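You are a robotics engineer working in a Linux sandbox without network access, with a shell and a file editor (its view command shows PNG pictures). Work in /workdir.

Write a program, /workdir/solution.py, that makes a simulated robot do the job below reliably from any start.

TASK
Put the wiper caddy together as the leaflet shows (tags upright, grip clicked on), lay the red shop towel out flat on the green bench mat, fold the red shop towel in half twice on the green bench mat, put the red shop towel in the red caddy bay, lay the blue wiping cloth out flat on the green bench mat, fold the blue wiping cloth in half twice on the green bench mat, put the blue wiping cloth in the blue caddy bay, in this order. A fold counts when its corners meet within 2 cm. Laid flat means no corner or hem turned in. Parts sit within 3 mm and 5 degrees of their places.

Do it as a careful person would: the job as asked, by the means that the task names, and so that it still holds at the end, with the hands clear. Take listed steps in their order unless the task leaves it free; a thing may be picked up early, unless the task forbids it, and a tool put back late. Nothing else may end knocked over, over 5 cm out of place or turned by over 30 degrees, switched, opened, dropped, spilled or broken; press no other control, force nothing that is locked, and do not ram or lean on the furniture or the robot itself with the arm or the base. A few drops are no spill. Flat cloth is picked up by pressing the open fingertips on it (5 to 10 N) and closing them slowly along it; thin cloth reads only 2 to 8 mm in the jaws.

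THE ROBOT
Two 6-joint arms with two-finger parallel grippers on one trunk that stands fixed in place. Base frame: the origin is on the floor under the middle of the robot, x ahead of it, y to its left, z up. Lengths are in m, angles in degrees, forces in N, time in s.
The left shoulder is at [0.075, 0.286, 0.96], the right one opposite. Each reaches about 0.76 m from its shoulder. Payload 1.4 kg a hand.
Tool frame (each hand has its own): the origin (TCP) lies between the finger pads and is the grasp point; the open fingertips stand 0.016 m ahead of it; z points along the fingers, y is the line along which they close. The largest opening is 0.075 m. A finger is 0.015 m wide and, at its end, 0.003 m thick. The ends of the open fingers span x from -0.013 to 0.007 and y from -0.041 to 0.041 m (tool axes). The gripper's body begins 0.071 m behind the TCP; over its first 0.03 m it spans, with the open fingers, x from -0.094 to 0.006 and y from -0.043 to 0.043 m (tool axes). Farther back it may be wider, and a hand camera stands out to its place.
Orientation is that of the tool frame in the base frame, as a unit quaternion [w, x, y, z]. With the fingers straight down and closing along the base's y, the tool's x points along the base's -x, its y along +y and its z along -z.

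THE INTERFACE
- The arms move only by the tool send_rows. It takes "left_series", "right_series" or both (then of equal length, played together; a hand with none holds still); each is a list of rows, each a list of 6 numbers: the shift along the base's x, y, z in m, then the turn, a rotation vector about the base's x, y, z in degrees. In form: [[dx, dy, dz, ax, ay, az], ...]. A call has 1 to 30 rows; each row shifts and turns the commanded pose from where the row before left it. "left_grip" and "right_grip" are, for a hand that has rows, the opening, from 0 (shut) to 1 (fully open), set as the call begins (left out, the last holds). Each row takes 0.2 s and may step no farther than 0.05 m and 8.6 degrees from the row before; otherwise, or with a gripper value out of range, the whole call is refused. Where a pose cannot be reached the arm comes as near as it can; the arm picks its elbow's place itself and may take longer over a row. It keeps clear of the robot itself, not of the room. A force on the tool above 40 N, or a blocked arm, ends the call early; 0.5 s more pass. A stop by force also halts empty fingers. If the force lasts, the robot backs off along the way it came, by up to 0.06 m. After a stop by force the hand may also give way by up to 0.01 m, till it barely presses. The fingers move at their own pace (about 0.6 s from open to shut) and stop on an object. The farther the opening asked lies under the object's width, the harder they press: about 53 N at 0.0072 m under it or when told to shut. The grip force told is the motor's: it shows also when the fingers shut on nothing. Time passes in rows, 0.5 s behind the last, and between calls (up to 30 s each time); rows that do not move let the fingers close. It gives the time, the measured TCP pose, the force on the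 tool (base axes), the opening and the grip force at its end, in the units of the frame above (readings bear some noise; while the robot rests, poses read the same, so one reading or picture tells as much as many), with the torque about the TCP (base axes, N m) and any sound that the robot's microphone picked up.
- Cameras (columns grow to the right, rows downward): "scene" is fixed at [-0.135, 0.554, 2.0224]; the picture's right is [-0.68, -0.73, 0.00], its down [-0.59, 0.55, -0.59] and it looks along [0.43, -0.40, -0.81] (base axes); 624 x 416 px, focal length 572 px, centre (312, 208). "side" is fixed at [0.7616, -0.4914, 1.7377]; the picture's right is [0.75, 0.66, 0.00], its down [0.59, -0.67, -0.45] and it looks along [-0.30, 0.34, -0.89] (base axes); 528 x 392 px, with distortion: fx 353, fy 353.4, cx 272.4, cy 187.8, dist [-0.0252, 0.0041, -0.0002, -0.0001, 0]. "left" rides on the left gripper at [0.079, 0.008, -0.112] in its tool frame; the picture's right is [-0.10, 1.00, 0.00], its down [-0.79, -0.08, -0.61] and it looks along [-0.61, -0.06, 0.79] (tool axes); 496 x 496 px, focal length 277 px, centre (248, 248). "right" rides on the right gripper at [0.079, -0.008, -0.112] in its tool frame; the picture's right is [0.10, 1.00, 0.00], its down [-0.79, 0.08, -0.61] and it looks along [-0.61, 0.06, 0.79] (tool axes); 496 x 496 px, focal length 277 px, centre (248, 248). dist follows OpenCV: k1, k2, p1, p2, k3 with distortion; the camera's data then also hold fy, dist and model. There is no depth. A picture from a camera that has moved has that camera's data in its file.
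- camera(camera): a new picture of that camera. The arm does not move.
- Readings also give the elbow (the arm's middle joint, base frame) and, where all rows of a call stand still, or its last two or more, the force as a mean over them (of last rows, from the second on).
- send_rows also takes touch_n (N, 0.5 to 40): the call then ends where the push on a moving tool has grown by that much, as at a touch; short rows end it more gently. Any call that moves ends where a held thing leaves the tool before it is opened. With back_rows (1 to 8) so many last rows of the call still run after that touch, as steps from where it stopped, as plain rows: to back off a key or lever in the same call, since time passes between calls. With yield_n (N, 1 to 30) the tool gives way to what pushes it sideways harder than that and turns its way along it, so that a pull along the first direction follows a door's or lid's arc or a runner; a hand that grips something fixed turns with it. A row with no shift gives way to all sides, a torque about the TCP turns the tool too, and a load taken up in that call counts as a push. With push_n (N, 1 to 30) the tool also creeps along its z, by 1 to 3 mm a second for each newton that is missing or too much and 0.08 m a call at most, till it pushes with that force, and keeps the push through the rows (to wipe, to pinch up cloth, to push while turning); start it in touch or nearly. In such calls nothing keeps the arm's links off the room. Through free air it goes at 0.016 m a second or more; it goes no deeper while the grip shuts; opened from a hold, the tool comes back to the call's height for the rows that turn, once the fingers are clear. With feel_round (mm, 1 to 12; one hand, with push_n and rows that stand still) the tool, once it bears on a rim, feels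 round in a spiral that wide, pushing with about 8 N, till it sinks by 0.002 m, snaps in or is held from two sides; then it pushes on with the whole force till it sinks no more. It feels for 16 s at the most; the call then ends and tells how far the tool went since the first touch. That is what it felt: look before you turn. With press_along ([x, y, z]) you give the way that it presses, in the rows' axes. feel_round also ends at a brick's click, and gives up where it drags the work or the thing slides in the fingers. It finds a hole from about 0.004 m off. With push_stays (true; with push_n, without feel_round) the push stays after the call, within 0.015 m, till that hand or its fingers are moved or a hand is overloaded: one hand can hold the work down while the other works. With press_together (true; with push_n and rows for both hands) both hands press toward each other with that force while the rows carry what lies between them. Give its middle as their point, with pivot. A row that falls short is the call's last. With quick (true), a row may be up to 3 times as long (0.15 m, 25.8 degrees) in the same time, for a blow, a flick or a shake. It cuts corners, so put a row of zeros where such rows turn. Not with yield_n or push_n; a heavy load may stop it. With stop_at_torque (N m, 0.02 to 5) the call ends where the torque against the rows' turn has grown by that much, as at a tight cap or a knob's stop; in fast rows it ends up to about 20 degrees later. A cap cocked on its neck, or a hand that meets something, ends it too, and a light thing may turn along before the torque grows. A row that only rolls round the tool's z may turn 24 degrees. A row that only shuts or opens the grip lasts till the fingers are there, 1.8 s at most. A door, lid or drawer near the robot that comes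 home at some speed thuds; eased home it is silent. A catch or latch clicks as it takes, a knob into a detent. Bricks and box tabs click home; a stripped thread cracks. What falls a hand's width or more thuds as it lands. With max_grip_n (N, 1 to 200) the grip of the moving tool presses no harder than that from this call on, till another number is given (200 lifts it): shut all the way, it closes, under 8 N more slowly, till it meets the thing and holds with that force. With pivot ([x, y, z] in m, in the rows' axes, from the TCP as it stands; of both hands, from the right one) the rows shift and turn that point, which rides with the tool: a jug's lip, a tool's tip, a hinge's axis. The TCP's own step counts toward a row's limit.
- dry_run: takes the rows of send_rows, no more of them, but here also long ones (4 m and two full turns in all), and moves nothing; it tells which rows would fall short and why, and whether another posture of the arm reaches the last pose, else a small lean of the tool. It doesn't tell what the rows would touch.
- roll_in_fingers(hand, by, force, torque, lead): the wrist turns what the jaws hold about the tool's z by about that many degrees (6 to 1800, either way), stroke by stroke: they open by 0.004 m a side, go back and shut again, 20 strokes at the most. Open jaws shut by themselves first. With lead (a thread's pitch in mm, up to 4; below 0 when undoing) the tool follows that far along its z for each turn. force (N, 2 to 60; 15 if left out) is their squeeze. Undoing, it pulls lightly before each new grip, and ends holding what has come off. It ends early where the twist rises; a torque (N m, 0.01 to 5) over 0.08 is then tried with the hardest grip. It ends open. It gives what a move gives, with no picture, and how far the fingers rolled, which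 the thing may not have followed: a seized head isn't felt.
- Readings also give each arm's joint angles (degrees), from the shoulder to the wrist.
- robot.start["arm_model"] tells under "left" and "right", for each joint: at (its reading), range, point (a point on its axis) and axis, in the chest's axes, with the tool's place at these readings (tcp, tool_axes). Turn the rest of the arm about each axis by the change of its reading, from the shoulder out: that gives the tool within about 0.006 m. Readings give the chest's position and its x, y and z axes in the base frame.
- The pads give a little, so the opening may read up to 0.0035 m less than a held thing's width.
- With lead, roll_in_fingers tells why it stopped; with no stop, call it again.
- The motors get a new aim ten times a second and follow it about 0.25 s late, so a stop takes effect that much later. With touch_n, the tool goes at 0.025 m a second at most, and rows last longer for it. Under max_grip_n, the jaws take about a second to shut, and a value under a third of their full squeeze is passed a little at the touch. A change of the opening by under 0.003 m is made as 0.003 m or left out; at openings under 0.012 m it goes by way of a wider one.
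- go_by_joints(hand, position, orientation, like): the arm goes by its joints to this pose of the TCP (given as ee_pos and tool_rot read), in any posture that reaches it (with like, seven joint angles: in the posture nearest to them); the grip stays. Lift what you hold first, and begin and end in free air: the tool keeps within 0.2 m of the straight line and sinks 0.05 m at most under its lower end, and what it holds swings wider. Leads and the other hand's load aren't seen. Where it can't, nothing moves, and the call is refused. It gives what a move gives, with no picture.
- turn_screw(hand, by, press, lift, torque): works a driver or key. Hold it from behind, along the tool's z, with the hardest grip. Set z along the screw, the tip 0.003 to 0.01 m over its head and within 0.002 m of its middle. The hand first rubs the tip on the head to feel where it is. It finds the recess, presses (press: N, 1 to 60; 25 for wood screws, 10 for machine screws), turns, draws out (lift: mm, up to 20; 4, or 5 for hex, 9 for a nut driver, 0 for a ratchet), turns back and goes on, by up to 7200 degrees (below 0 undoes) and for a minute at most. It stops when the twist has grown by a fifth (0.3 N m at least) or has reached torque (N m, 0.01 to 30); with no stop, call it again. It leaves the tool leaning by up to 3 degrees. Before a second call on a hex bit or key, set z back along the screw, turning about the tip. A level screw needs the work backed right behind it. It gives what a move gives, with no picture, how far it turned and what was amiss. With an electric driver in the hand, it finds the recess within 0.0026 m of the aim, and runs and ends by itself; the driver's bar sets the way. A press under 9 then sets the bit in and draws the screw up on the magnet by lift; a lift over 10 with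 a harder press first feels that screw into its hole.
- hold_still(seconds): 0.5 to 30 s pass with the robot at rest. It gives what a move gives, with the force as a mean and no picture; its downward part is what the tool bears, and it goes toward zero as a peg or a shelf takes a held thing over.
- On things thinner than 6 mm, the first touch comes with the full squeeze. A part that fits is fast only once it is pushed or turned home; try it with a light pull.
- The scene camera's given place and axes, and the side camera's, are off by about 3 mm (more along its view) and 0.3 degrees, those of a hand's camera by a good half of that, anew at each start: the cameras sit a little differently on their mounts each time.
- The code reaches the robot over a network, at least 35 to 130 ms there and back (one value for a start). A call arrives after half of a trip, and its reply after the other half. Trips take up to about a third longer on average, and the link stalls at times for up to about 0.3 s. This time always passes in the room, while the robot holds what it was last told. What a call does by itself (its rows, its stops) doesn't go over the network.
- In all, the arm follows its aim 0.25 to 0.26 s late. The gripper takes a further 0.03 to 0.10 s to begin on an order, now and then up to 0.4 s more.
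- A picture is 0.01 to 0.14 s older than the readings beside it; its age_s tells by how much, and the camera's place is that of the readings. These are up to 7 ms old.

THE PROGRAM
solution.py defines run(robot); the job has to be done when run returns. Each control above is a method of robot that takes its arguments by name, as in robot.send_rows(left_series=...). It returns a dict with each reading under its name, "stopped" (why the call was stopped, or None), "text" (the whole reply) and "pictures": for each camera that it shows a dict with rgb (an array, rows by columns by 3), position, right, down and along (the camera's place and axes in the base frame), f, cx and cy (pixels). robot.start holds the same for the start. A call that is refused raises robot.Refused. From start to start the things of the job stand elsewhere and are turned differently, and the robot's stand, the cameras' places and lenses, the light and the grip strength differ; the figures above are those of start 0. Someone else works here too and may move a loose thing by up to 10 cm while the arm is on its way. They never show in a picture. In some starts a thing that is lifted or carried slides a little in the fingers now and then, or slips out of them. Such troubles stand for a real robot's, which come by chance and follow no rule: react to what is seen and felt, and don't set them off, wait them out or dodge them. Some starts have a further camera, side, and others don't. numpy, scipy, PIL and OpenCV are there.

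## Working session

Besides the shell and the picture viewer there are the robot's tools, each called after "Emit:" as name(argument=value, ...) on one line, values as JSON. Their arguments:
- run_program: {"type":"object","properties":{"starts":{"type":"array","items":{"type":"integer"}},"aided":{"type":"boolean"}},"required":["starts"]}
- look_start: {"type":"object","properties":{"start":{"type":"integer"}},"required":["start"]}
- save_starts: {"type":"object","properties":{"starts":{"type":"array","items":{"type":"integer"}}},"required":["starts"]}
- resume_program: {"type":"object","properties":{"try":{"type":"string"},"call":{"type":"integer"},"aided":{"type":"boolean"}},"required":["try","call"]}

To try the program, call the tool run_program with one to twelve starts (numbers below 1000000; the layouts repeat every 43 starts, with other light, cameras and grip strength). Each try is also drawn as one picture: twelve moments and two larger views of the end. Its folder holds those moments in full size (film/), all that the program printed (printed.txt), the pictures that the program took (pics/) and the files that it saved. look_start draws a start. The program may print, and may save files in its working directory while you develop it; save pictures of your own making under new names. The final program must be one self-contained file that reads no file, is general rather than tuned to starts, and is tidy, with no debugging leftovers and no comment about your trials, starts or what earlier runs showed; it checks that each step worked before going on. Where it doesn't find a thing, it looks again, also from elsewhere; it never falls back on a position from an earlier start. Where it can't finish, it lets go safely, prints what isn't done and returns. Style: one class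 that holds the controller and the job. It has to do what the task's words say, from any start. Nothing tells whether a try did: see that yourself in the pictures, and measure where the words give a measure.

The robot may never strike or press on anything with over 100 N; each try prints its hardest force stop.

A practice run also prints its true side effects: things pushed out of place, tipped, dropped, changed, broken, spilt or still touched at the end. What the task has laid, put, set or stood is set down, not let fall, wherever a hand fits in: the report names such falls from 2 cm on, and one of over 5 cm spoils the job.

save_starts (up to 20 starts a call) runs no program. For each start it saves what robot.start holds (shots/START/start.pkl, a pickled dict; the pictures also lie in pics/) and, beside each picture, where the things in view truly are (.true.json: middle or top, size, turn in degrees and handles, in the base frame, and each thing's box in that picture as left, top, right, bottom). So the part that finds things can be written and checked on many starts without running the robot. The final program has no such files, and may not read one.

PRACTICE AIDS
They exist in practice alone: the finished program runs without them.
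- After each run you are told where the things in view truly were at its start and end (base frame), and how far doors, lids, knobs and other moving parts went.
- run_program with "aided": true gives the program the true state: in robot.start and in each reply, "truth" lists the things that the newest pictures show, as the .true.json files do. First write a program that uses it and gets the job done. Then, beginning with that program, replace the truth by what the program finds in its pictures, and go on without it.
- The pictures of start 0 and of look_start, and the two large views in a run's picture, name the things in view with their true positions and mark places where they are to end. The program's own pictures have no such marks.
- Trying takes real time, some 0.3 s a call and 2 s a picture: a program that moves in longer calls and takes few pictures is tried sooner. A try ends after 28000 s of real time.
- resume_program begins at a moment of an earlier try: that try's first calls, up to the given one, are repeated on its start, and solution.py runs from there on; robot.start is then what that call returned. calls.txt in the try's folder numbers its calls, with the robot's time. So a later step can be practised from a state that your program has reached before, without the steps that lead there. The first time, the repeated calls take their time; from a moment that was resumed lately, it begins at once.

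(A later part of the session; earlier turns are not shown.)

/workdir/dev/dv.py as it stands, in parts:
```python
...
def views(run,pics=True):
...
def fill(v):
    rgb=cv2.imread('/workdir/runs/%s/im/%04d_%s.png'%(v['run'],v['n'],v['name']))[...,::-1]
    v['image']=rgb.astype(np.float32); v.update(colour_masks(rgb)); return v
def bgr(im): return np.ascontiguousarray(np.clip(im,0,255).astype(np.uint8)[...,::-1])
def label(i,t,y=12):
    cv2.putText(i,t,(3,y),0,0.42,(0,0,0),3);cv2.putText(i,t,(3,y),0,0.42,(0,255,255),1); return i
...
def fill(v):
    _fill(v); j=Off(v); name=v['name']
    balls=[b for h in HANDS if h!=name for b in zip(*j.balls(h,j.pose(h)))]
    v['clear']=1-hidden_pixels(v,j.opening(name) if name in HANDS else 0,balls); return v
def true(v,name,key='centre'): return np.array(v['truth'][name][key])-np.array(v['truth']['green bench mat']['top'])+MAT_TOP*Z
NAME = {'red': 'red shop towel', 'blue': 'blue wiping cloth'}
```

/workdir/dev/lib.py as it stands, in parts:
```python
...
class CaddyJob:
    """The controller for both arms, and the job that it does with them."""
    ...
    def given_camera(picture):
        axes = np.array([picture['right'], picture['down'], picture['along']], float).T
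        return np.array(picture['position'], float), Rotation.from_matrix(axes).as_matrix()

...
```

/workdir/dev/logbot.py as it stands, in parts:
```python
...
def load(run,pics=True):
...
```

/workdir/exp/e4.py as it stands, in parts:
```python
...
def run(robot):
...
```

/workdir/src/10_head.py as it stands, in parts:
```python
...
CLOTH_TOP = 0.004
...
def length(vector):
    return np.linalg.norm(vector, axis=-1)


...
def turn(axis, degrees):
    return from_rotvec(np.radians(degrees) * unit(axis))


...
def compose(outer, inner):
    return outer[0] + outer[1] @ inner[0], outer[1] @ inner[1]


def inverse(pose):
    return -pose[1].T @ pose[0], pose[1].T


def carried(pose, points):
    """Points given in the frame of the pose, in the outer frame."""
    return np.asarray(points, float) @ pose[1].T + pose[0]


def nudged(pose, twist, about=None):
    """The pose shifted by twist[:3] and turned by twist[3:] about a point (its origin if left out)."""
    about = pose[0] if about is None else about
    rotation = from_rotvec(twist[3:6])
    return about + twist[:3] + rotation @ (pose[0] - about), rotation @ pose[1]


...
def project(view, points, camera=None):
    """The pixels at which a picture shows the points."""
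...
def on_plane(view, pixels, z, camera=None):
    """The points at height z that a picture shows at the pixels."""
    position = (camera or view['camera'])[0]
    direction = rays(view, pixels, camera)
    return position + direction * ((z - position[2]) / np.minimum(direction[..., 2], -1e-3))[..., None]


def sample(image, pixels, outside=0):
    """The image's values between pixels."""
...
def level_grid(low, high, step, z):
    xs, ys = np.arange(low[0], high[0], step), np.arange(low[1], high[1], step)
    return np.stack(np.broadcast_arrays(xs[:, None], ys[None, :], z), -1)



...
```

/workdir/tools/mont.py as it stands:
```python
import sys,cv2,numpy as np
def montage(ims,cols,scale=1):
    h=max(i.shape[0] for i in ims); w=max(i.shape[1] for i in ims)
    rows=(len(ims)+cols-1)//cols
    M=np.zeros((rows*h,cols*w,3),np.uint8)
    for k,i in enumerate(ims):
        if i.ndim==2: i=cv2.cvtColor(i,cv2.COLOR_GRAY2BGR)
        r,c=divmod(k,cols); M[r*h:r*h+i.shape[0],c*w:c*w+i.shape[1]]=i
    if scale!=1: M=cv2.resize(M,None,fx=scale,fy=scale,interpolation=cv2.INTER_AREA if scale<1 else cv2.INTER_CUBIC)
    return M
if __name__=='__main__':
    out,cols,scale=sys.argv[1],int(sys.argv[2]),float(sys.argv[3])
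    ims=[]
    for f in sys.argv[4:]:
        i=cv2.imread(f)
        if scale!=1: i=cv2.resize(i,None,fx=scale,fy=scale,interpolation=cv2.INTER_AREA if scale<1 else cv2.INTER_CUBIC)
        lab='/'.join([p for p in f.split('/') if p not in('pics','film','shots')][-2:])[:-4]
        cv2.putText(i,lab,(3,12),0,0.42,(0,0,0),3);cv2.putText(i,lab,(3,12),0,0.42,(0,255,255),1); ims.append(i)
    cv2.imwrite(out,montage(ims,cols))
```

```bash
cd /workdir && cat > dev/mock.py <<'E'
"""kinematic mock: python3 dev/mock.py [start]"""
import sys,os,pickle,shutil,numpy as np,cv2,time
sys.path.insert(0,'/workdir'); import solution as S
from scipy.spatial.transform import Rotation as Ro
class Refused(Exception): pass
class Mock:
    Refused=Refused
    def __init__(s):
        s.st=pickle.load(open('/workdir/shots/0/start.pkl','rb')); s.t=0; s.P={}; s.op={h:0.075 for h in S.HANDS}
        for h in S.HANDS:
            w,x,y,z=s.st[h+'_tool_rot']; s.P[h]=(np.array(s.st[h+'_ee_pos']),Ro.from_quat([x,y,z,w]).as_matrix())
        s.mount={h:S.compose(S.inverse(s.P[h]),S.CaddyJob.given_camera(s.st['pictures'][h])) for h in S.HANDS}
        s.rng=np.random.default_rng(0); s.k=0; s.draw(); s.start=dict(s.read(),pictures={c:s.pic(c) for c in s.st['pictures']})
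    def draw(s):
        s.map=np.full((1600,1200,3),170,np.uint8)
        def poly(p,c): cv2.fillPoly(s.map,[((np.array(p)+[0.425,0.8])*1000).astype(np.int32)],c)
        sq=np.array([[1,1],[-1,1],[-1,-1],[1,-1]])
        poly(sq*0.165,(50,120,90)); poly(sq*S.PATCH_HALF+[0.04-0.097,-0.305],(190,50,50)); poly(sq*S.PATCH_HALF+[0.04+0.097,-0.305],(60,100,200))
        c=(170,60,60) if int(sys.argv[1] if len(sys.argv)>1 else 0)%2==0 else (60,100,190)
        if s.k==0: poly(sq*0.07+s.rng.normal(0,0.02,(4,2))+[-0.06,0.33],c)
        else: poly(sq*0.13@S.turn(S.Z,s.rng.normal(0,20)/s.k**2)[:2,:2]+s.rng.normal(0,0.03,(4,2))/s.k**3,c)
    def pic(s,c):
        p=dict(s.st['pictures'][c]); cam=S.compose(s.P[c],s.mount[c]) if c in S.HANDS else S.CaddyJob.given_camera(p)
        p['position']=cam[0]; p['right'],p['down'],p['along']=cam[1].T; H,W=p['rgb'].shape[:2]
        v={'camera':cam,'focus':np.array([p['f']]*2),'centre':np.array([p['cx'],p['cy']])-0.5,'lens':np.array((p.get('dist') or [0,0])[:2],float)}
        g=S.on_plane(v,np.dstack(np.meshgrid(np.arange(W),np.arange(H))),0.743)
        p['rgb']=cv2.GaussianBlur(cv2.remap(s.map,((g[...,:2]+[0,0.8])*1000).astype(np.float32),None,1,borderValue=(150,150,150)),(0,0),0.7); return p
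    def truth(s):
        return [dict(name=n,centre=[0.4,0,0.75],top=[0.425,0,0.742],own_corners=[[0.4,0,0.75]]*4,lies_open=0.5,yaw=0,tilt=0) for n in ('green bench mat','red shop towel','blue wiping cloth','divider','red tag','blue tag','carry grip')]
    def read(s,stopped=None):
        r={'time':s.t,'stopped':stopped,'text':'time','pictures':{},'truth':s.truth()}
        for h in S.HANDS:
            x,y,z,w=Ro.from_matrix(s.P[h][1]).as_quat(); r.update({h+'_ee_pos':s.P[h][0].tolist(),h+'_tool_rot':[w,x,y,z],h+'_opening':max(0.0015,s.op[h]),h+'_grip_force':50,h+'_ft_force':[0,0,0],h+'_moment':[0,0,0]})
        return r
    def camera(s,camera): return {'pictures':{camera:s.pic(camera)},'truth':s.truth()}
    def hold_still(s,seconds): s.t+=seconds; return s.read()
    def send_rows(s,**k):
        laid=False
        for h in S.HANDS:
            rows=k.get(h+'_series',[]); assert len(rows)<=30
            if h+'_grip' in k:
                assert rows; laid|=s.op[h]==0 and k[h+'_grip']>0 and s.P[h][0][2]<0.78; s.op[h]=k[h+'_grip']*0.075
            for r in rows:
                f=3 if k.get('quick') else 1
                assert S.length(r[:3])<=0.05*f and S.length(r[3:])<=8.6*f
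                s.P[h]=S.nudged(s.P[h],np.r_[r[:3],np.radians(r[3:])])
            if rows: n=len(rows)
        if laid: s.k+=1; s.draw()
        s.t+=0.6+0.2*n; return s.read()
d='/tmp/mock/x_start%s'%(sys.argv[1] if len(sys.argv)>1 else 0); shutil.rmtree(d,True); os.makedirs(d); os.chdir(d)
t=time.time(); m=Mock(); S.run(m); print('ok sim %.0f real %.0f'%(m.t,time.time()-t))
E
python3 dev/mock.py 0 && sed -n '28,62p' /tmp/mock/x_start0/dev.txt | cut -c1-230; grep PAIR /tmp/mock/x_start0/dev.txt | cut -c1-200
```

```text
Traceback (most recent call last):
  File "/workdir/dev/mock.py", line 51, in <module>
    t=time.time(); m=Mock(); S.run(m); print('ok sim %.0f real %.0f'%(m.t,time.time()-t))
                     ~~~~^^
  File "/workdir/dev/mock.py", line 13, in __init__
    s.rng=np.random.default_rng(0); s.k=0; s.draw(); s.start=dict(s.read(),pictures={c:s.pic(c) for c in s.st['pictures']})
                                                                                       ~~~~~^^^
  File "/workdir/dev/mock.py", line 25, in pic
    v={'camera':cam,'focus':np.array([p['f']]*2),'centre':np.array([p['cx'],p['cy']])-0.5,'lens':np.array((p.get('dist') or [0,0])[:2],float)}
                                                                                                           ^^^^^^^^^^^^^^^^^^^^^^
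ValueError: The truth value of an array with more than one element is ambiguous. Use a.any() or a.all()
grep: /tmp/mock/x_start0/dev.txt: No such file or directory
```

```bash
cd /workdir && sed -i "s/(p.get('dist') or \[0,0\])\[:2\]/p.get('dist',[0,0])[:2]/" dev/mock.py && python3 dev/mock.py 0 && sed -n '28,56p' /tmp/mock/x_start0/dev.txt | sed 's/e\[[^]]*\] F\[[^]]*\]//g' | cut -c1-200; grep PAIR /tmp/mock/x_start0/dev.txt | cut -c1-200
```

```text
ok sim 202 real 19
30 park 1r 0s t=33 | r [-168.6, -437.6, 250.0]  op 75.0/50  
31 pinch 9r 0s t=36 | l [22.3, 287.8, 68.0]  op 32.0/50  
32 move_on 4r 0s t=37 | l [22.3, 287.8, 11.0]  op 32.0/50  
33 pinch 1r 0s t=38 | l [22.3, 287.8, 11.0]  op 1.5/50  
34 pinch 2r 0s t=39 | l [22.3, 287.8, 51.0]  op 1.5/50  
37 drag 35r 0s t=47 | l [0.0, 200.1, 24.0]  op 1.5/50  
38 let_go 1r 0s t=48 | l [0.0, 200.1, 24.0]  op 40.0/50  
39 let_go 2r 0s t=49 | l [0.0, 200.1, 104.0]  op 40.0/50  
40 survey 8r 0s t=51 | l [-130.0, 130.0, 330.0]  op 1.5/50 | r [-130.0, -129.9, 330.1]  op 1.5/50  
41 look left support 263 innov [-0.   0.3 -0.3] [-0.08 -0.05 -0.01] caddy [  38.5 -301.7] -0.09
42 look right support 324 innov [ 0.7  0.  -0.2] [-0.01 -0.   -0.01] caddy [  37.2 -303.1] -0.06
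TOP 42 0.0585 0.5 [[-0.025, 0.0, 0.01], [-0.025, 0.0, 0.01], [-0.025, 0.0, 0.01], [-0.025, 0.0, 0.01]]
PAIR 1.2735606974014126 0.16000000000000003 [(array([0.0531, 0.1336]), 78, [0.26, 0.244]), (array([ 0.1294, -0.108 ]), 91, [0.252, 0.26])]
43 pinch 16r 0s t=55 | l [38.5, 114.7, 67.9]  op 32.0/50 | r [106.3, -105.4, 67.8]  op 32.0/50  
44 move_on 4r 0s t=56 | l [38.5, 114.6, 11.0]  op 32.0/50 | r [106.3, -105.3, 10.7]  op 32.0/50  
45 pinch 1r 0s t=57 | l [38.5, 114.6, 11.0]  op 1.5/50 | r [106.3, -105.3, 10.7]  op 1.5/50  
46 pinch 2r 0s t=58 | l [38.6, 114.6, 51.1]  op 1.5/50 | r [106.4, -105.3, 50.7]  op 1.5/50  
49 go 9r 0s t=60 | l [14.4, 111.9, 354.6]  op 1.5/50 | r [14.4, -112.0, 354.6]  op 1.5/50  
50 go 20r 0s t=65 | l [14.8, 211.9, 355.0]  op 1.5/50 | r [14.3, -133.2, 354.6]  op 1.5/50 {'touch_n': 2.5} 
WIDTH 0.34016322520276004
[[-0.024999999999999967, 0.0, 0.010000000000000007], [-0.024999999999999967, 0.0, 0.010000000000000007], [-0.024999999999999967, 0.0, 0.010000000000000007], [-0.024999999999999967, 0.0, 0.010000000000
52 go 17r 0s t=69 | l [-125.1, 206.1, 19.0]  op 1.5/50 | r [-125.0, -130.0, 19.0]  op 1.5/50  
op [0.0015, 0.0015]
53 let_go 1r 0s t=70 | l [-125.1, 206.1, 19.0]  op 30.0/50 | r [-125.0, -130.0, 19.0]  op 30.0/50  
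54 let_go 2r 0s t=71 | l [-125.0, 206.1, 99.0]  op 30.0/50 | r [-124.9, -129.9, 99.0]  op 30.0/50  
### MARK laid call 54 real 5 sim 70.79999999999998
55 survey 10r 0s t=73 | l [-130.0, 130.0, 330.0]  op 1.5/50 | r [-130.0, -130.0, 330.0]  op 1.5/50  
56 look left support 281 innov [-0.   0.1 -0.3] [-0.04 -0.03 -0.01] caddy [  38.5 -301.6] -0.08
57 look right support 350 innov [ 0.4  0.  -0.2] [ 0.   -0.    0.01] caddy [  37.2 -303.1] -0.05
PAIR 1.2735606974014126 0.16000000000000003 [(array([0.0531, 0.1336]), 78, [0.26, 0.244]), (array([ 0.1294, -0.108 ]), 91, [0.252, 0.26])]
PAIR 1.5543426074469184 0.32000000000000006 [(array([-0.1335,  0.127 ]), 88, [0.264, 0.26]), (array([-0.126 , -0.1291]), 92, [0.264, 0.264])]
PAIR 1.5547011519675071 0.32000000000000006 [(array([-0.1327,  0.1204]), 89, [0.26, 0.256]), (array([-0.1245, -0.1306]), 90, [0.256, 0.26])]
PAIR 1.5744406469175545 0.32000000000000006 [(array([-0.1281,  0.1266]), 90, [0.26, 0.26]), (array([-0.1298, -0.1253]), 92, [0.256, 0.26])]
PAIR 1.5794114028783548 0.32000000000000006 [(array([-0.1278,  0.1269]), 90, [0.26, 0.26]), (array([-0.1292, -0.1263]), 89, [0.26, 0.26])]
PAIR 1.5733908904912546 0.32000000000000006 [(array([-0.128 ,  0.1267]), 91, [0.26, 0.26]), (array([-0.1292, -0.1263]), 89, [0.26, 0.26])]
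```

Emit:
run_program(starts=[0,1,2,3,4,5,6,7,8,9,10,11], aided=true)

```text
start 0: the program ran to its end; ended at 173 s after 117 calls; force stops 1, the hardest at 40 N; side effects: none; picture: runs/008_start0/film.png
truly, at the start (base frame, m): divider middle [0.343, -0.488, 0.788], turned -26.0 degrees; red tag middle [0.505, -0.484, 0.781], turned -14.0 degrees; blue tag middle [0.684, -0.457, 0.781], turned 1.0 degrees; carry grip middle [0.725, -0.234, 0.753], turned 82.0 degrees; red shop towel middle [0.385, 0.367, 0.757], its own corners [[0.421, 0.393, 0.741], [0.484, 0.347, 0.751], [0.322, 0.344, 0.741], [0.343, 0.448, 0.748]], 26% lying open; green bench mat top [0.425, 0.0, 0.742], turned -90.0 degrees; red caddy bay top [0.368, -0.305, 0.744], turned -90.0 degrees; blue wiping cloth middle [0.598, 0.36, 0.759], its own corners [[0.52, 0.364, 0.741], [0.518, 0.301, 0.741], [0.587, 0.279, 0.753], [0.63, 0.467, 0.741]], 23% lying open; blue caddy bay top [0.562, -0.305, 0.744], turned -90.0 degrees; divider stand middle [0.343, -0.488, 0.753], turned -26.0 degrees; first tag stand middle [0.505, -0.484, 0.753], turned -14.0 degrees; wiper caddy middle [0.465, -0.301, 0.765], turned -90.0 degrees
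truly, at the end (base frame, m): divider middle [0.343, -0.488, 0.788], turned -26.0 degrees; red tag middle [0.505, -0.484, 0.781], turned -14.0 degrees; blue tag middle [0.684, -0.457, 0.781], turned 1.0 degrees; carry grip middle [0.725, -0.234, 0.753], turned 82.0 degrees; red shop towel middle [0.375, -0.003, 0.748], its own corners [[0.256, -0.133, 0.762], [0.238, 0.065, 0.749], [0.486, 0.031, 0.746], [0.515, -0.108, 0.746]], 70% lying open; green bench mat top [0.425, 0.0, 0.742], turned -90.0 degrees; red caddy bay top [0.368, -0.305, 0.744], turned -90.0 degrees; blue wiping cloth middle [0.598, 0.36, 0.759], its own corners [[0.52, 0.364, 0.741], [0.518, 0.301, 0.741], [0.587, 0.279, 0.753], [0.63, 0.467, 0.741]], 23% lying open; blue caddy bay top [0.562, -0.305, 0.744], turned -90.0 degrees; wiper caddy middle [0.465, -0.301, 0.765], turned -90.0 degrees

start 1: the program ran to its end; ended at 196 s after 130 calls; force stops 0; side effects: none; picture: runs/008_start1/film.png
truly, at the start (base frame, m): divider middle [0.368, -0.459, 0.788], turned -1.0 degrees; red tag middle [0.524, -0.501, 0.781], turned 30.0 degrees; blue tag middle [0.659, -0.488, 0.781], turned -4.0 degrees; carry grip middle [0.763, -0.277, 0.753], turned 112.0 degrees; red shop towel middle [0.36, 0.344, 0.76], its own corners [[0.394, 0.365, 0.741], [0.454, 0.318, 0.752], [0.294, 0.315, 0.741], [0.316, 0.417, 0.741]], 24% lying open; green bench mat top [0.425, 0.0, 0.742], turned -90.0 degrees; red caddy bay top [0.368, -0.305, 0.744], turned -90.0 degrees; blue wiping cloth middle [0.564, 0.319, 0.759], its own corners [[0.501, 0.311, 0.741], [0.533, 0.231, 0.744], [0.567, 0.224, 0.75], [0.559, 0.442, 0.741]], 22% lying open; blue caddy bay top [0.562, -0.305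, 0.744], turned -90.0 degrees; divider stand middle [0.368, -0.459, 0.753], turned -1.0 degrees; first tag stand middle [0.524, -0.501, 0.753], turned 30.0 degrees; wiper caddy middle [0.465, -0.301, 0.765], turned -90.0 degrees
truly, at the end (base frame, m): divider middle [0.368, -0.459, 0.788], turned -1.0 degrees; red tag middle [0.524, -0.501, 0.781], turned 30.0 degrees; blue tag middle [0.659, -0.488, 0.781], turned -4.0 degrees; carry grip middle [0.763, -0.277, 0.753], turned 112.0 degrees; red shop towel middle [0.36, 0.344, 0.76], its own corners [[0.394, 0.365, 0.741], [0.454, 0.318, 0.752], [0.294, 0.315, 0.741], [0.316, 0.417, 0.741]], 24% lying open; green bench mat top [0.425, 0.0, 0.742], turned -90.0 degrees; red caddy bay top [0.368, -0.305, 0.744], turned -90.0 degrees; blue wiping cloth middle [0.407, -0.01, 0.748], its own corners [[0.497, -0.157, 0.743], [0.54, 0.094, 0.748], [0.312, 0.127, 0.752], [0.314, -0.121, 0.753]], 76% lying open; blue caddy bay top [0.562, -0.305, 0.744], turned -90.0 degrees; wiper caddy middle [0.465, -0.301, 0.765], turned -90.0 degrees

start 2: the program ran to its end; ended at 166 s after 120 calls; force stops 0; side effects: none; picture: runs/008_start2/film.png
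truly, at the start (base frame, m): divider middle [0.369, -0.472, 0.788], turned 8.0 degrees; red tag middle [0.52, -0.451, 0.781], turned -5.0 degrees; blue tag middle [0.63, -0.497, 0.781], turned -30.0 degrees; carry grip middle [0.631, -0.025, 0.753], turned 78.0 degrees; red shop towel middle [0.363, 0.287, 0.758], its own corners [[0.396, 0.308, 0.741], [0.455, 0.256, 0.748], [0.286, 0.293, 0.741], [0.32, 0.357, 0.741]], 25% lying open; green bench mat top [0.425, 0.0, 0.742], turned -90.0 degrees; red caddy bay top [0.368, -0.305, 0.744], turned -90.0 degrees; blue wiping cloth middle [0.584, 0.342, 0.76], its own corners [[0.513, 0.322, 0.741], [0.56, 0.25, 0.741], [0.622, 0.306, 0.78], [0.595, 0.464, 0.741]], 24% lying open; blue caddy bay top [0.562, -0.305, 0.744], turned -90.0 degrees; divider stand middle [0.369, -0.472, 0.753], turned 8.0 degrees; wiper caddy middle [0.465, -0.301, 0.765], turned -90.0 degrees; first tag stand middle [0.52, -0.451, 0.753], turned -5.0 degrees; second tag stand middle [0.63, -0.497, 0.753], turned -30.0 degrees
truly, at the end (base frame, m): divider middle [0.369, -0.472, 0.788], turned 8.0 degrees; red tag middle [0.52, -0.451, 0.781], turned -5.0 degrees; blue tag middle [0.63, -0.497, 0.781], turned -30.0 degrees; carry grip middle [0.631, -0.025, 0.753], turned 78.0 degrees; red shop towel middle [0.381, -0.039, 0.746], its own corners [[0.543, -0.156, 0.743], [0.294, -0.122, 0.762], [0.307, 0.105, 0.743], [0.276, -0.094, 0.749]], 50% lying open; green bench mat top [0.425, 0.0, 0.742], turned -90.0 degrees; red caddy bay top [0.368, -0.305, 0.744], turned -90.0 degrees; blue wiping cloth middle [0.584, 0.342, 0.76], its own corners [[0.513, 0.322, 0.741], [0.56, 0.25, 0.741], [0.622, 0.306, 0.78], [0.595, 0.464, 0.741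]], 24% lying open; blue caddy bay top [0.562, -0.305, 0.744], turned -90.0 degrees; wiper caddy middle [0.465, -0.301, 0.765], turned -90.0 degrees

start 3: the program ran to its end; ended at 217 s after 144 calls; force stops 0; side effects: none; picture: runs/008_start3/film.png
truly, at the start (base frame, m): divider middle [0.36, -0.461, 0.788], turned -4.0 degrees; red tag middle [0.521, -0.457, 0.781], turned -16.0 degrees; blue tag middle [0.749, -0.404, 0.781], turned 30.0 degrees; carry grip middle [0.669, -0.062, 0.753], turned 90.0 degrees; red shop towel middle [0.381, 0.362, 0.757], its own corners [[0.43, 0.372, 0.741], [0.438, 0.295, 0.744], [0.29, 0.392, 0.741], [0.349, 0.449, 0.745]], 25% lying open; green bench mat top [0.425, 0.0, 0.742], turned -90.0 degrees; red caddy bay top [0.368, -0.305, 0.744], turned -90.0 degrees; blue wiping cloth middle [0.616, 0.372, 0.757], its own corners [[0.545, 0.348, 0.741], [0.612, 0.284, 0.742], [0.605, 0.264, 0.768], [0.583, 0.48, 0.741]], 23% lying open; blue caddy bay top [0.562, -0.305, 0.744], turned -90.0 degrees; divider stand middle [0.36, -0.461, 0.753], turned -4.0 degrees; first tag stand middle [0.521, -0.457, 0.753], turned -16.0 degrees; wiper caddy middle [0.465, -0.301, 0.765], turned -90.0 degrees
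truly, at the end (base frame, m): divider middle [0.36, -0.461, 0.788], turned -4.0 degrees; red tag middle [0.521, -0.457, 0.781], turned -16.0 degrees; blue tag middle [0.749, -0.404, 0.781], turned 30.0 degrees; carry grip middle [0.669, -0.062, 0.753], turned 90.0 degrees; red shop towel middle [0.381, 0.362, 0.757], its own corners [[0.43, 0.372, 0.741], [0.438, 0.295, 0.744], [0.29, 0.392, 0.741], [0.349, 0.449, 0.745]], 25% lying open; green bench mat top [0.425, 0.0, 0.742], turned -90.0 degrees; red caddy bay top [0.368, -0.305, 0.744], turned -90.0 degrees; blue wiping cloth middle [0.419, 0.003, 0.747], its own corners [[0.55, 0.125, 0.743], [0.535, -0.132, 0.751], [0.284, -0.113, 0.755], [0.286, 0.109, 0.744]], 86% lying open; blue caddy bay top [0.562, -0.305, 0.744], turned -90.0 degrees; divider stand middle [0.36, -0.461, 0.753], turned -4.0 degrees; wiper caddy middle [0.465, -0.301, 0.765], turned -90.0 degrees; first tag stand middle [0.521, -0.457, 0.753], turned -16.0 degrees; leaflet middle [0.832, -0.051, 0.873], turned -81.0 degrees

start 4: the program ran to its end; ended at 180 s after 128 calls; force stops 0; side effects: none; picture: runs/008_start4/film.png
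truly, at the start (base frame, m): divider middle [0.35, -0.518, 0.788], turned 1.0 degrees; red tag middle [0.502, -0.506, 0.781], turned 6.0 degrees; blue tag middle [0.597, -0.519, 0.781], turned -7.0 degrees; carry grip middle [0.625, -0.025, 0.753], turned 124.0 degrees; red shop towel middle [0.358, 0.209, 0.755], its own corners [[0.416, 0.229, 0.741], [0.441, 0.164, 0.759], [0.264, 0.228, 0.741], [0.338, 0.296, 0.742]], 28% lying open; green bench mat top [0.425, -0.05, 0.742], turned -90.0 degrees; red caddy bay top [0.368, -0.355, 0.744], turned -90.0 degrees; blue wiping cloth middle [0.582, 0.223, 0.757], its own corners [[0.513, 0.215, 0.741], [0.555, 0.123, 0.744], [0.568, 0.148, 0.761], [0.57, 0.327, 0.741]], 23% lying open; blue caddy bay top [0.562, -0.355, 0.744], turned -90.0 degrees; divider stand middle [0.35, -0.518, 0.753], turned 1.0 degrees; first tag stand middle [0.502, -0.506, 0.753], turned 6.0 degrees; wiper caddy middle [0.465, -0.351, 0.765], turned -90.0 degrees; second tag stand middle [0.597, -0.519, 0.753], turned -7.0 degrees
truly, at the end (base frame, m): divider middle [0.35, -0.518, 0.788], turned 1.0 degrees; red tag middle [0.502, -0.506, 0.781], turned 6.0 degrees; blue tag middle [0.597, -0.519, 0.781], turned -7.0 degrees; carry grip middle [0.631, -0.01, 0.751], turned 106.0 degrees; red shop towel middle [0.436, -0.054, 0.747], its own corners [[0.302, 0.04, 0.758], [0.302, -0.145, 0.749], [0.562, -0.194, 0.762], [0.555, 0.073, 0.757]], 82% lying open; green bench mat top [0.425, -0.05, 0.742], turned -90.0 degrees; red caddy bay top [0.368, -0.355, 0.744], turned -90.0 degrees; blue wiping cloth middle [0.582, 0.223, 0.757], its own corners [[0.513, 0.215, 0.741], [0.555, 0.123, 0.744], [0.568, 0.148, 0.761], [0.57, 0.327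, 0.741]], 23% lying open; blue caddy bay top [0.562, -0.355, 0.744], turned -90.0 degrees; divider stand middle [0.35, -0.518, 0.753], turned 1.0 degrees; wiper caddy middle [0.465, -0.351, 0.765], turned -90.0 degrees; first tag stand middle [0.502, -0.506, 0.753], turned 6.0 degrees; second tag stand middle [0.597, -0.519, 0.753], turned -7.0 degrees; leaflet middle [0.83, -0.152, 0.873], turned -93.0 degrees

start 5: the program ran to its end; ended at 195 s after 122 calls; force stops 0; side effects: none; picture: runs/008_start5/film.png
truly, at the start (base frame, m): divider middle [0.345, -0.498, 0.788], turned -18.0 degrees; red tag middle [0.503, -0.491, 0.781], turned 26.0 degrees; blue tag middle [0.649, -0.48, 0.781], turned 24.0 degrees; carry grip middle [0.64, -0.113, 0.753], turned -71.0 degrees; red shop towel middle [0.369, 0.295, 0.758], its own corners [[0.407, 0.318, 0.741], [0.469, 0.277, 0.746], [0.279, 0.305, 0.741], [0.321, 0.371, 0.741]], 28% lying open; green bench mat top [0.425, 0.0, 0.742], turned -90.0 degrees; red caddy bay top [0.368, -0.305, 0.744], turned -90.0 degrees; blue wiping cloth middle [0.628, 0.333, 0.756], its own corners [[0.552, 0.291, 0.741], [0.594, 0.234, 0.763], [0.634, 0.239, 0.745], [0.624, 0.455, 0.741]], 23% lying open; blue caddy bay top [0.562, -0.305, 0.744], turned -90.0 degrees; divider stand middle [0.345, -0.498, 0.753], turned -18.0 degrees; first tag stand middle [0.503, -0.491, 0.753], turned 26.0 degrees; wiper caddy middle [0.465, -0.301, 0.765], turned -90.0 degrees; second tag stand middle [0.649, -0.48, 0.753], turned 24.0 degrees
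truly, at the end (base frame, m): divider middle [0.345, -0.498, 0.788], turned -18.0 degrees; red tag middle [0.503, -0.491, 0.781], turned 26.0 degrees; blue tag middle [0.649, -0.48, 0.781], turned 24.0 degrees; carry grip middle [0.64, -0.113, 0.753], turned -71.0 degrees; red shop towel middle [0.422, 0.112, 0.754], its own corners [[0.537, 0.043, 0.743], [0.376, 0.114, 0.763], [0.434, 0.021, 0.747], [0.527, 0.124, 0.743]], 37% lying open; green bench mat top [0.425, 0.0, 0.742], turned -90.0 degrees; red caddy bay top [0.368, -0.305, 0.744], turned -90.0 degrees; blue wiping cloth middle [0.384, 0.0, 0.754], its own corners [[0.277, 0.081, 0.743], [0.457, 0.024, 0.766], [0.277, -0.067, 0.743], [0.499, -0.013, 0.745]], 37% lying open; blue caddy bay top [0.562, -0.305, 0.744], turned -90.0 degrees; wiper caddy middle [0.465, -0.301, 0.765], turned -90.0 degrees

start 6: the program ran to its end; ended at 188 s after 123 calls; force stops 0; side effects: none; picture: runs/008_start6/film.png
truly, at the start (base frame, m): divider middle [0.359, -0.489, 0.788], turned -19.0 degrees; red tag middle [0.507, -0.488, 0.781], turned 7.0 degrees; blue tag middle [0.613, -0.479, 0.781], turned -22.0 degrees; carry grip middle [0.608, -0.112, 0.753], turned -93.0 degrees; red shop towel middle [0.386, 0.341, 0.758], its own corners [[0.439, 0.359, 0.741], [0.454, 0.284, 0.741], [0.297, 0.369, 0.741], [0.367, 0.411, 0.742]], 24% lying open; green bench mat top [0.425, 0.0, 0.742], turned -90.0 degrees; red caddy bay top [0.368, -0.305, 0.744], turned -90.0 degrees; blue wiping cloth middle [0.605, 0.383, 0.76], its own corners [[0.539, 0.364, 0.741], [0.589, 0.285, 0.746], [0.627, 0.32, 0.795], [0.579, 0.502, 0.741]], 25% lying open; blue caddy bay top [0.562, -0.305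, 0.744], turned -90.0 degrees; divider stand middle [0.359, -0.489, 0.753], turned -19.0 degrees; first tag stand middle [0.507, -0.488, 0.753], turned 7.0 degrees; wiper caddy middle [0.465, -0.301, 0.765], turned -90.0 degrees; second tag stand middle [0.613, -0.479, 0.753], turned -22.0 degrees
truly, at the end (base frame, m): divider middle [0.359, -0.489, 0.788], turned -19.0 degrees; red tag middle [0.507, -0.488, 0.781], turned 7.0 degrees; blue tag middle [0.613, -0.479, 0.781], turned -22.0 degrees; carry grip middle [0.608, -0.112, 0.753], turned -93.0 degrees; red shop towel middle [0.418, -0.012, 0.749], its own corners [[0.536, -0.157, 0.743], [0.508, 0.078, 0.743], [0.3, 0.101, 0.743], [0.285, -0.1, 0.743]], 69% lying open; green bench mat top [0.425, 0.0, 0.742], turned -90.0 degrees; red caddy bay top [0.368, -0.305, 0.744], turned -90.0 degrees; blue wiping cloth middle [0.605, 0.383, 0.76], its own corners [[0.539, 0.364, 0.741], [0.589, 0.285, 0.746], [0.627, 0.32, 0.795], [0.579, 0.502, 0.741]], 25% lying open; blue caddy bay top [0.562, -0.305, 0.744], turned -90.0 degrees; wiper caddy middle [0.465, -0.301, 0.765], turned -90.0 degrees

start 7: the program ran to its end; ended at 175 s after 124 calls; force stops 0; side effects: none; picture: runs/008_start7/film.png
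truly, at the start (base frame, m): divider middle [0.351, -0.49, 0.788], turned 21.0 degrees; red tag middle [0.528, -0.46, 0.781], turned 5.0 degrees; blue tag middle [0.703, -0.456, 0.781], turned 9.0 degrees; carry grip middle [0.621, -0.136, 0.753], turned 57.0 degrees; red shop towel middle [0.363, 0.343, 0.758], its own corners [[0.408, 0.37, 0.741], [0.451, 0.326, 0.757], [0.299, 0.359, 0.741], [0.326, 0.429, 0.741]], 27% lying open; green bench mat top [0.425, 0.0, 0.742], turned -90.0 degrees; red caddy bay top [0.368, -0.305, 0.744], turned -90.0 degrees; blue wiping cloth middle [0.582, 0.264, 0.755], its own corners [[0.496, 0.277, 0.741], [0.548, 0.169, 0.744], [0.567, 0.173, 0.761], [0.603, 0.39, 0.741]], 26% lying open; blue caddy bay top [0.562, -0.305, 0.744], turned -90.0 degrees; divider stand middle [0.351, -0.49, 0.753], turned 21.0 degrees; wiper caddy middle [0.465, -0.301, 0.765], turned -90.0 degrees; first tag stand middle [0.528, -0.46, 0.753], turned 5.0 degrees
truly, at the end (base frame, m): divider middle [0.351, -0.49, 0.788], turned 21.0 degrees; red tag middle [0.528, -0.46, 0.781], turned 5.0 degrees; blue tag middle [0.703, -0.456, 0.781], turned 9.0 degrees; carry grip middle [0.621, -0.136, 0.753], turned 57.0 degrees; red shop towel middle [0.363, 0.343, 0.758], its own corners [[0.408, 0.37, 0.741], [0.451, 0.326, 0.757], [0.299, 0.359, 0.741], [0.326, 0.429, 0.741]], 27% lying open; green bench mat top [0.425, 0.0, 0.742], turned -90.0 degrees; red caddy bay top [0.368, -0.305, 0.744], turned -90.0 degrees; blue wiping cloth middle [0.412, 0.008, 0.746], its own corners [[0.543, -0.129, 0.743], [0.325, -0.116, 0.746], [0.34, 0.107, 0.744], [0.524, 0.126, 0.763]], 81% lying open; blue caddy bay top [0.562, -0.305, 0.744], turned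 -90.0 degrees; divider stand middle [0.351, -0.49, 0.753], turned 21.0 degrees; wiper caddy middle [0.465, -0.301, 0.765], turned -90.0 degrees; first tag stand middle [0.528, -0.46, 0.753], turned 5.0 degrees; leaflet middle [0.813, 0.021, 0.873], turned -78.0 degrees

start 8: the program ran to its end; ended at 150 s after 117 calls; force stops 0; side effects: none; picture: runs/008_start8/film.png
truly, at the start (base frame, m): divider middle [0.316, -0.516, 0.788], turned 8.0 degrees; red tag middle [0.477, -0.509, 0.781], turned 0.0 degrees; blue tag middle [0.571, -0.541, 0.781], turned 6.0 degrees; carry grip middle [0.58, -0.158, 0.753], turned 60.0 degrees; red shop towel middle [0.347, 0.328, 0.757], its own corners [[0.381, 0.34, 0.742], [0.442, 0.296, 0.762], [0.252, 0.266, 0.741], [0.276, 0.393, 0.742]], 28% lying open; green bench mat top [0.375, -0.05, 0.742], turned -90.0 degrees; red caddy bay top [0.318, -0.355, 0.744], turned -90.0 degrees; blue wiping cloth middle [0.556, 0.261, 0.759], its own corners [[0.481, 0.242, 0.741], [0.541, 0.163, 0.741], [0.58, 0.223, 0.791], [0.52, 0.379, 0.741]], 25% lying open; blue caddy bay top [0.512, -0.355, 0.744], turned -90.0 degrees; wiper caddy middle [0.415, -0.351, 0.765], turned -90.0 degrees; divider stand middle [0.316, -0.516, 0.753], turned 8.0 degrees; first tag stand middle [0.477, -0.509, 0.753], turned 0.0 degrees; second tag stand middle [0.571, -0.541, 0.753], turned 6.0 degrees
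truly, at the end (base frame, m): divider middle [0.316, -0.516, 0.788], turned 8.0 degrees; red tag middle [0.477, -0.509, 0.781], turned 0.0 degrees; blue tag middle [0.571, -0.541, 0.781], turned 6.0 degrees; carry grip middle [0.58, -0.158, 0.753], turned 60.0 degrees; red shop towel middle [0.31, -0.054, 0.751], its own corners [[0.272, -0.187, 0.745], [0.398, -0.079, 0.743], [0.217, 0.073, 0.743], [0.398, -0.028, 0.743]], 38% lying open; green bench mat top [0.375, -0.05, 0.742], turned -90.0 degrees; red caddy bay top [0.318, -0.355, 0.744], turned -90.0 degrees; blue wiping cloth middle [0.556, 0.261, 0.759], its own corners [[0.481, 0.242, 0.741], [0.541, 0.163, 0.741], [0.58, 0.223, 0.791], [0.52, 0.379, 0.741]], 25% lying open; blue caddy bay top [0.512, -0.355, 0.744], turned -90.0 degrees; wiper caddy middle [0.415, -0.351, 0.765], turned -90.0 degrees

start 9: the program ran to its end; ended at 197 s after 132 calls; force stops 0; side effects: none; picture: runs/008_start9/film.png
truly, at the start (base frame, m): divider middle [0.353, -0.455, 0.788], turned 7.0 degrees; red tag middle [0.507, -0.448, 0.781], turned 0.0 degrees; blue tag middle [0.71, -0.387, 0.781], turned -7.0 degrees; carry grip middle [0.61, -0.111, 0.754], turned 2.0 degrees; red shop towel middle [0.329, 0.327, 0.757], its own corners [[0.377, 0.343, 0.741], [0.405, 0.262, 0.745], [0.245, 0.348, 0.741], [0.301, 0.407, 0.746]], 25% lying open; green bench mat top [0.425, 0.0, 0.742], turned -90.0 degrees; red caddy bay top [0.368, -0.305, 0.744], turned -90.0 degrees; blue wiping cloth middle [0.581, 0.342, 0.757], its own corners [[0.519, 0.285, 0.741], [0.587, 0.246, 0.747], [0.606, 0.244, 0.766], [0.535, 0.442, 0.741]], 24% lying open; blue caddy bay top [0.562, -0.305,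 0.744], turned -90.0 degrees; divider stand middle [0.353, -0.455, 0.753], turned 7.0 degrees; first tag stand middle [0.507, -0.448, 0.753], turned 0.0 degrees; wiper caddy middle [0.465, -0.301, 0.765], turned -90.0 degrees
truly, at the end (base frame, m): divider middle [0.353, -0.455, 0.788], turned 7.0 degrees; red tag middle [0.507, -0.448, 0.781], turned 0.0 degrees; blue tag middle [0.71, -0.387, 0.781], turned -7.0 degrees; carry grip middle [0.632, -0.122, 0.754], turned -3.0 degrees; red shop towel middle [0.329, 0.327, 0.757], its own corners [[0.377, 0.343, 0.741], [0.405, 0.262, 0.745], [0.245, 0.348, 0.741], [0.301, 0.407, 0.746]], 25% lying open; green bench mat top [0.425, 0.0, 0.742], turned -90.0 degrees; red caddy bay top [0.368, -0.305, 0.744], turned -90.0 degrees; blue wiping cloth middle [0.428, 0.012, 0.744], its own corners [[0.558, 0.152, 0.754], [0.566, -0.111, 0.743], [0.301, -0.13, 0.749], [0.312, 0.133, 0.743]], 96% lying open; blue caddy bay top [0.562, -0.305, 0.744], turned -90.0 degrees; wiper caddy middle [0.465, -0.301, 0.765], turned -90.0 degrees

start 10: the program ran to its end; ended at 170 s after 117 calls; force stops 0; side effects: none; picture: runs/008_start10/film.png
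truly, at the start (base frame, m): divider middle [0.369, -0.473, 0.788], turned -4.0 degrees; red tag middle [0.521, -0.483, 0.781], turned 10.0 degrees; blue tag middle [0.651, -0.459, 0.781], turned -20.0 degrees; carry grip middle [0.608, -0.005, 0.754], turned -132.0 degrees; red shop towel middle [0.348, 0.296, 0.758], its own corners [[0.376, 0.31, 0.741], [0.43, 0.244, 0.752], [0.238, 0.279, 0.741], [0.312, 0.377, 0.748]], 25% lying open; green bench mat top [0.425, 0.0, 0.742], turned -90.0 degrees; red caddy bay top [0.368, -0.305, 0.744], turned -90.0 degrees; blue wiping cloth middle [0.585, 0.351, 0.76], its own corners [[0.514, 0.356, 0.741], [0.52, 0.27, 0.749], [0.584, 0.261, 0.741], [0.601, 0.458, 0.741]], 23% lying open; blue caddy bay top [0.562, -0.305, 0.744], turned -90.0 degrees; divider stand middle [0.369, -0.473, 0.753], turned -4.0 degrees; wiper caddy middle [0.465, -0.301, 0.765], turned -90.0 degrees; first tag stand middle [0.521, -0.483, 0.753], turned 10.0 degrees; second tag stand middle [0.651, -0.459, 0.753], turned -20.0 degrees
truly, at the end (base frame, m): divider middle [0.369, -0.473, 0.788], turned -4.0 degrees; red tag middle [0.521, -0.483, 0.781], turned 10.0 degrees; blue tag middle [0.651, -0.459, 0.781], turned -20.0 degrees; carry grip middle [0.608, -0.005, 0.754], turned -132.0 degrees; red shop towel middle [0.322, 0.288, 0.751], its own corners [[0.383, 0.304, 0.741], [0.427, 0.259, 0.751], [0.201, 0.233, 0.726], [0.255, 0.422, 0.741]], 47% lying open; red caddy bay top [0.368, -0.305, 0.744], turned -90.0 degrees; blue wiping cloth middle [0.585, 0.351, 0.76], its own corners [[0.514, 0.356, 0.741], [0.52, 0.27, 0.749], [0.584, 0.261, 0.741], [0.601, 0.458, 0.741]], 23% lying open; blue caddy bay top [0.562, -0.305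, 0.744], turned -90.0 degrees; divider stand middle [0.369, -0.473, 0.753], turned -4.0 degrees; wiper caddy middle [0.465, -0.301, 0.765], turned -90.0 degrees; first tag stand middle [0.521, -0.483, 0.753], turned 10.0 degrees

start 11: the program ran to its end; ended at 144 s after 119 calls; force stops 0; side effects: none; picture: runs/008_start11/film.png
truly, at the start (base frame, m): divider middle [0.337, -0.658, 0.788], turned -2.0 degrees; red tag middle [0.47, -0.605, 0.781], turned 0.0 degrees; blue tag middle [0.666, -0.546, 0.781], turned 14.0 degrees; carry grip middle [0.558, -0.149, 0.754], turned 38.0 degrees; red shop towel middle [0.29, 0.139, 0.758], its own corners [[0.323, 0.156, 0.741], [0.377, 0.097, 0.752], [0.219, 0.121, 0.741], [0.235, 0.208, 0.741]], 25% lying open; green bench mat top [0.375, -0.15, 0.742], turned -90.0 degrees; red caddy bay top [0.318, -0.455, 0.744], turned -90.0 degrees; blue wiping cloth middle [0.537, 0.19, 0.759], its own corners [[0.464, 0.213, 0.741], [0.496, 0.116, 0.742], [0.506, 0.188, 0.773], [0.559, 0.326, 0.741]], 30% lying open; blue caddy bay top [0.512, -0.455, 0.744], turned -90.0 degrees; divider stand middle [0.337, -0.658, 0.753], turned -2.0 degrees; wiper caddy middle [0.415, -0.451, 0.765], turned -90.0 degrees; first tag stand middle [0.47, -0.605, 0.753], turned 0.0 degrees
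truly, at the end (base frame, m): divider middle [0.337, -0.658, 0.788], turned -2.0 degrees; red tag middle [0.47, -0.605, 0.781], turned 0.0 degrees; blue tag middle [0.666, -0.546, 0.781], turned 14.0 degrees; carry grip middle [0.558, -0.149, 0.754], turned 38.0 degrees; red shop towel middle [0.29, 0.139, 0.758], its own corners [[0.323, 0.156, 0.741], [0.377, 0.097, 0.752], [0.219, 0.121, 0.741], [0.235, 0.208, 0.741]], 25% lying open; green bench mat top [0.375, -0.15, 0.742], turned -90.0 degrees; red caddy bay top [0.318, -0.455, 0.744], turned -90.0 degrees; blue wiping cloth middle [0.328, -0.117, 0.754], its own corners [[0.312, -0.06, 0.756], [0.289, -0.239, 0.755], [0.462, -0.2, 0.745], [0.392, -0.036, 0.743]], 43% lying open; blue caddy bay top [0.512, -0.455, 0.744], turned -90.0 degrees; wiper caddy middle [0.415, -0.451, 0.765], turned -90.0 degrees
```

```bash
cd /workdir; for s in 0 1 2 3 4 5 6 7 8 9 10 11; do echo -n "$s $(stat -c %y runs/008_start$s/im/0000_left.png | cut -c12-19) $(stat -c %y runs/008_start$s/dev.txt | cut -c12-19) "; grep -h "^VAR\|^TOP\|^WIDTH\|MISSED\|NO PAIR" runs/008_start$s/dev.txt | awk '{if($1=="TOP")printf "%s ",$4; else if($1=="WIDTH") printf "(w%.3f) ",$2; else printf "%s ",$0}'; echo; done
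cat > dev/tops.py <<'E'
"""tops.py run starts... : rectified surveys, one row per start (robot at the bottom)"""
from dv import *
def allp(f):
    out=[]
    try:
        with open(f,'rb') as h:
            while True: out.append(pickle.load(h))
    except Exception: return out
def topview(vs,lo=(-0.24,-0.21),hi=(0.21,0.24),step=0.002):
    G=level_grid(lo,hi,step,CLOTH_TOP)[::-1,::-1]; im=np.zeros(G.shape); best=np.full(G.shape[:2],9.0)
    for v in vs:
        if 'image' not in v: fill(v)
        px=project(v,G); d=np.where(sample(v['clear'].astype(np.float32),px)>0.99,length(G-v['camera'][0]),9.0)
        m=d<best; im[m]=sample(v['image'],px)[m]; best=np.minimum(best,d)
    px=lambda p:(int((G[0,0,1]-p[1])/step),int((G[0,0,0]-p[0])/step))
    return bgr(im),px
if __name__=='__main__':
    rows=[]; step=float(sys.argv[2]); N=int(sys.argv[3])
    for s in sys.argv[4:]:
        run='%s_start%s'%(sys.argv[1],s); V=views(run,False); C=allp('/workdir/runs/%s/cloths.pkl'%run); P=dict(allp('/workdir/runs/%s/plans.pkl'%run)); row=[]
        for n,c in C:
            ns=c.get('ns') or [k for k in V if n-1<=k<=n]
            im,px=topview([V[k] for k in ns],step=step); nm=NAME[c['colour']]
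            if nm in V[n]['truth']:
                for k,p in enumerate(true(V[n],nm,'own_corners')): cv2.circle(im,px(p),2,[(0,255,255),(255,255,255),(0,0,0),(255,0,255)][k],-1)
            for h,pose in P.get(n,{}).items(): cv2.line(im,px(carried(pose,[0,0.016,0.016])),px(carried(pose,[0,-0.016,0.016])),(0,255,0),1)
            row.append(label(im,'%s/%d %.2f'%(s,n,V[n]['truth'].get(nm,{}).get('lies_open',0))))
        rows+=row+[row[0]*0]*(-len(row)%N)
    cv2.imwrite('/workdir/v/a.png',montage(rows,N))
E
python3 dev/tops.py 008 0.002 7 0 1 2 3 4 5
```

```text
0 02:00:47 02:07:55 VAR red A 0.43 MISSED 0.45 (w0.205) 0.62 MISSED 0.64 MISSED 0.64 MISSED 0.65 MISSED 0.7 
1 02:00:47 02:09:18 VAR blue A 0.3 MISSED 0.33 (w0.186) 0.65 (w0.162) 0.74 MISSED 0.75 (w0.182) 0.81 (w0.222) 0.76 
2 02:01:36 02:08:39 VAR red B 0.4 MISSED 0.41 MISSED 0.42 MISSED 0.42 (w0.301) 0.52 (w0.211) 0.49 MISSED 0.5 
3 02:01:37 02:10:40 VAR blue B 0.42 (w0.130) 0.8 (w0.198) 0.82 (w0.224) 0.94 (w0.229) 0.92 (w0.218) 0.88 (w0.208) 0.86 
4 02:01:33 02:08:46 VAR red C MISSED 0.28 MISSED 0.29 MISSED 0.29 (w0.084) 0.65 MISSED 0.68 MISSED 0.69 (w0.148) 0.82 
5 02:01:38 02:12:04 VAR blue C MISSED 0.24 NO PAIR 0.21 (w0.183) 0.37 (w0.176) 0.32 (w0.130) 0.36 MISSED 0.37 MISSED 0.37 
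6 02:01:39 02:09:02 VAR red A 0.33 (w0.119) 0.37 (w0.195) 0.67 MISSED 0.69 MISSED 0.69 MISSED 0.69 MISSED 0.69 
7 02:01:36 02:08:57 VAR blue A 0.4 MISSED 0.39 MISSED 0.4 MISSED 0.41 (w0.221) 0.63 MISSED 0.64 (w0.198) 0.81 
8 02:00:47 02:06:03 VAR red B 0.31 (w0.228) 0.38 MISSED 0.38 MISSED 0.38 MISSED 0.38 MISSED 0.38 MISSED 0.38 
9 02:00:48 02:09:50 VAR blue B 0.4 (w0.227) 0.42 (w0.156) 0.52 MISSED 0.53 (w0.234) 0.9 (w0.213) 0.94 MISSED 0.96 
10 02:00:48 02:06:47 VAR red C MISSED 0.25 MISSED 0.27 MISSED 0.29 MISSED 0.32 MISSED 0.36 MISSED 0.47 MISSED 0.47 
11 02:00:49 02:05:59 VAR blue C 0.5 (w0.154) 0.43 MISSED 0.43 MISSED 0.43 MISSED 0.43 MISSED 0.43 MISSED 0.43 
```

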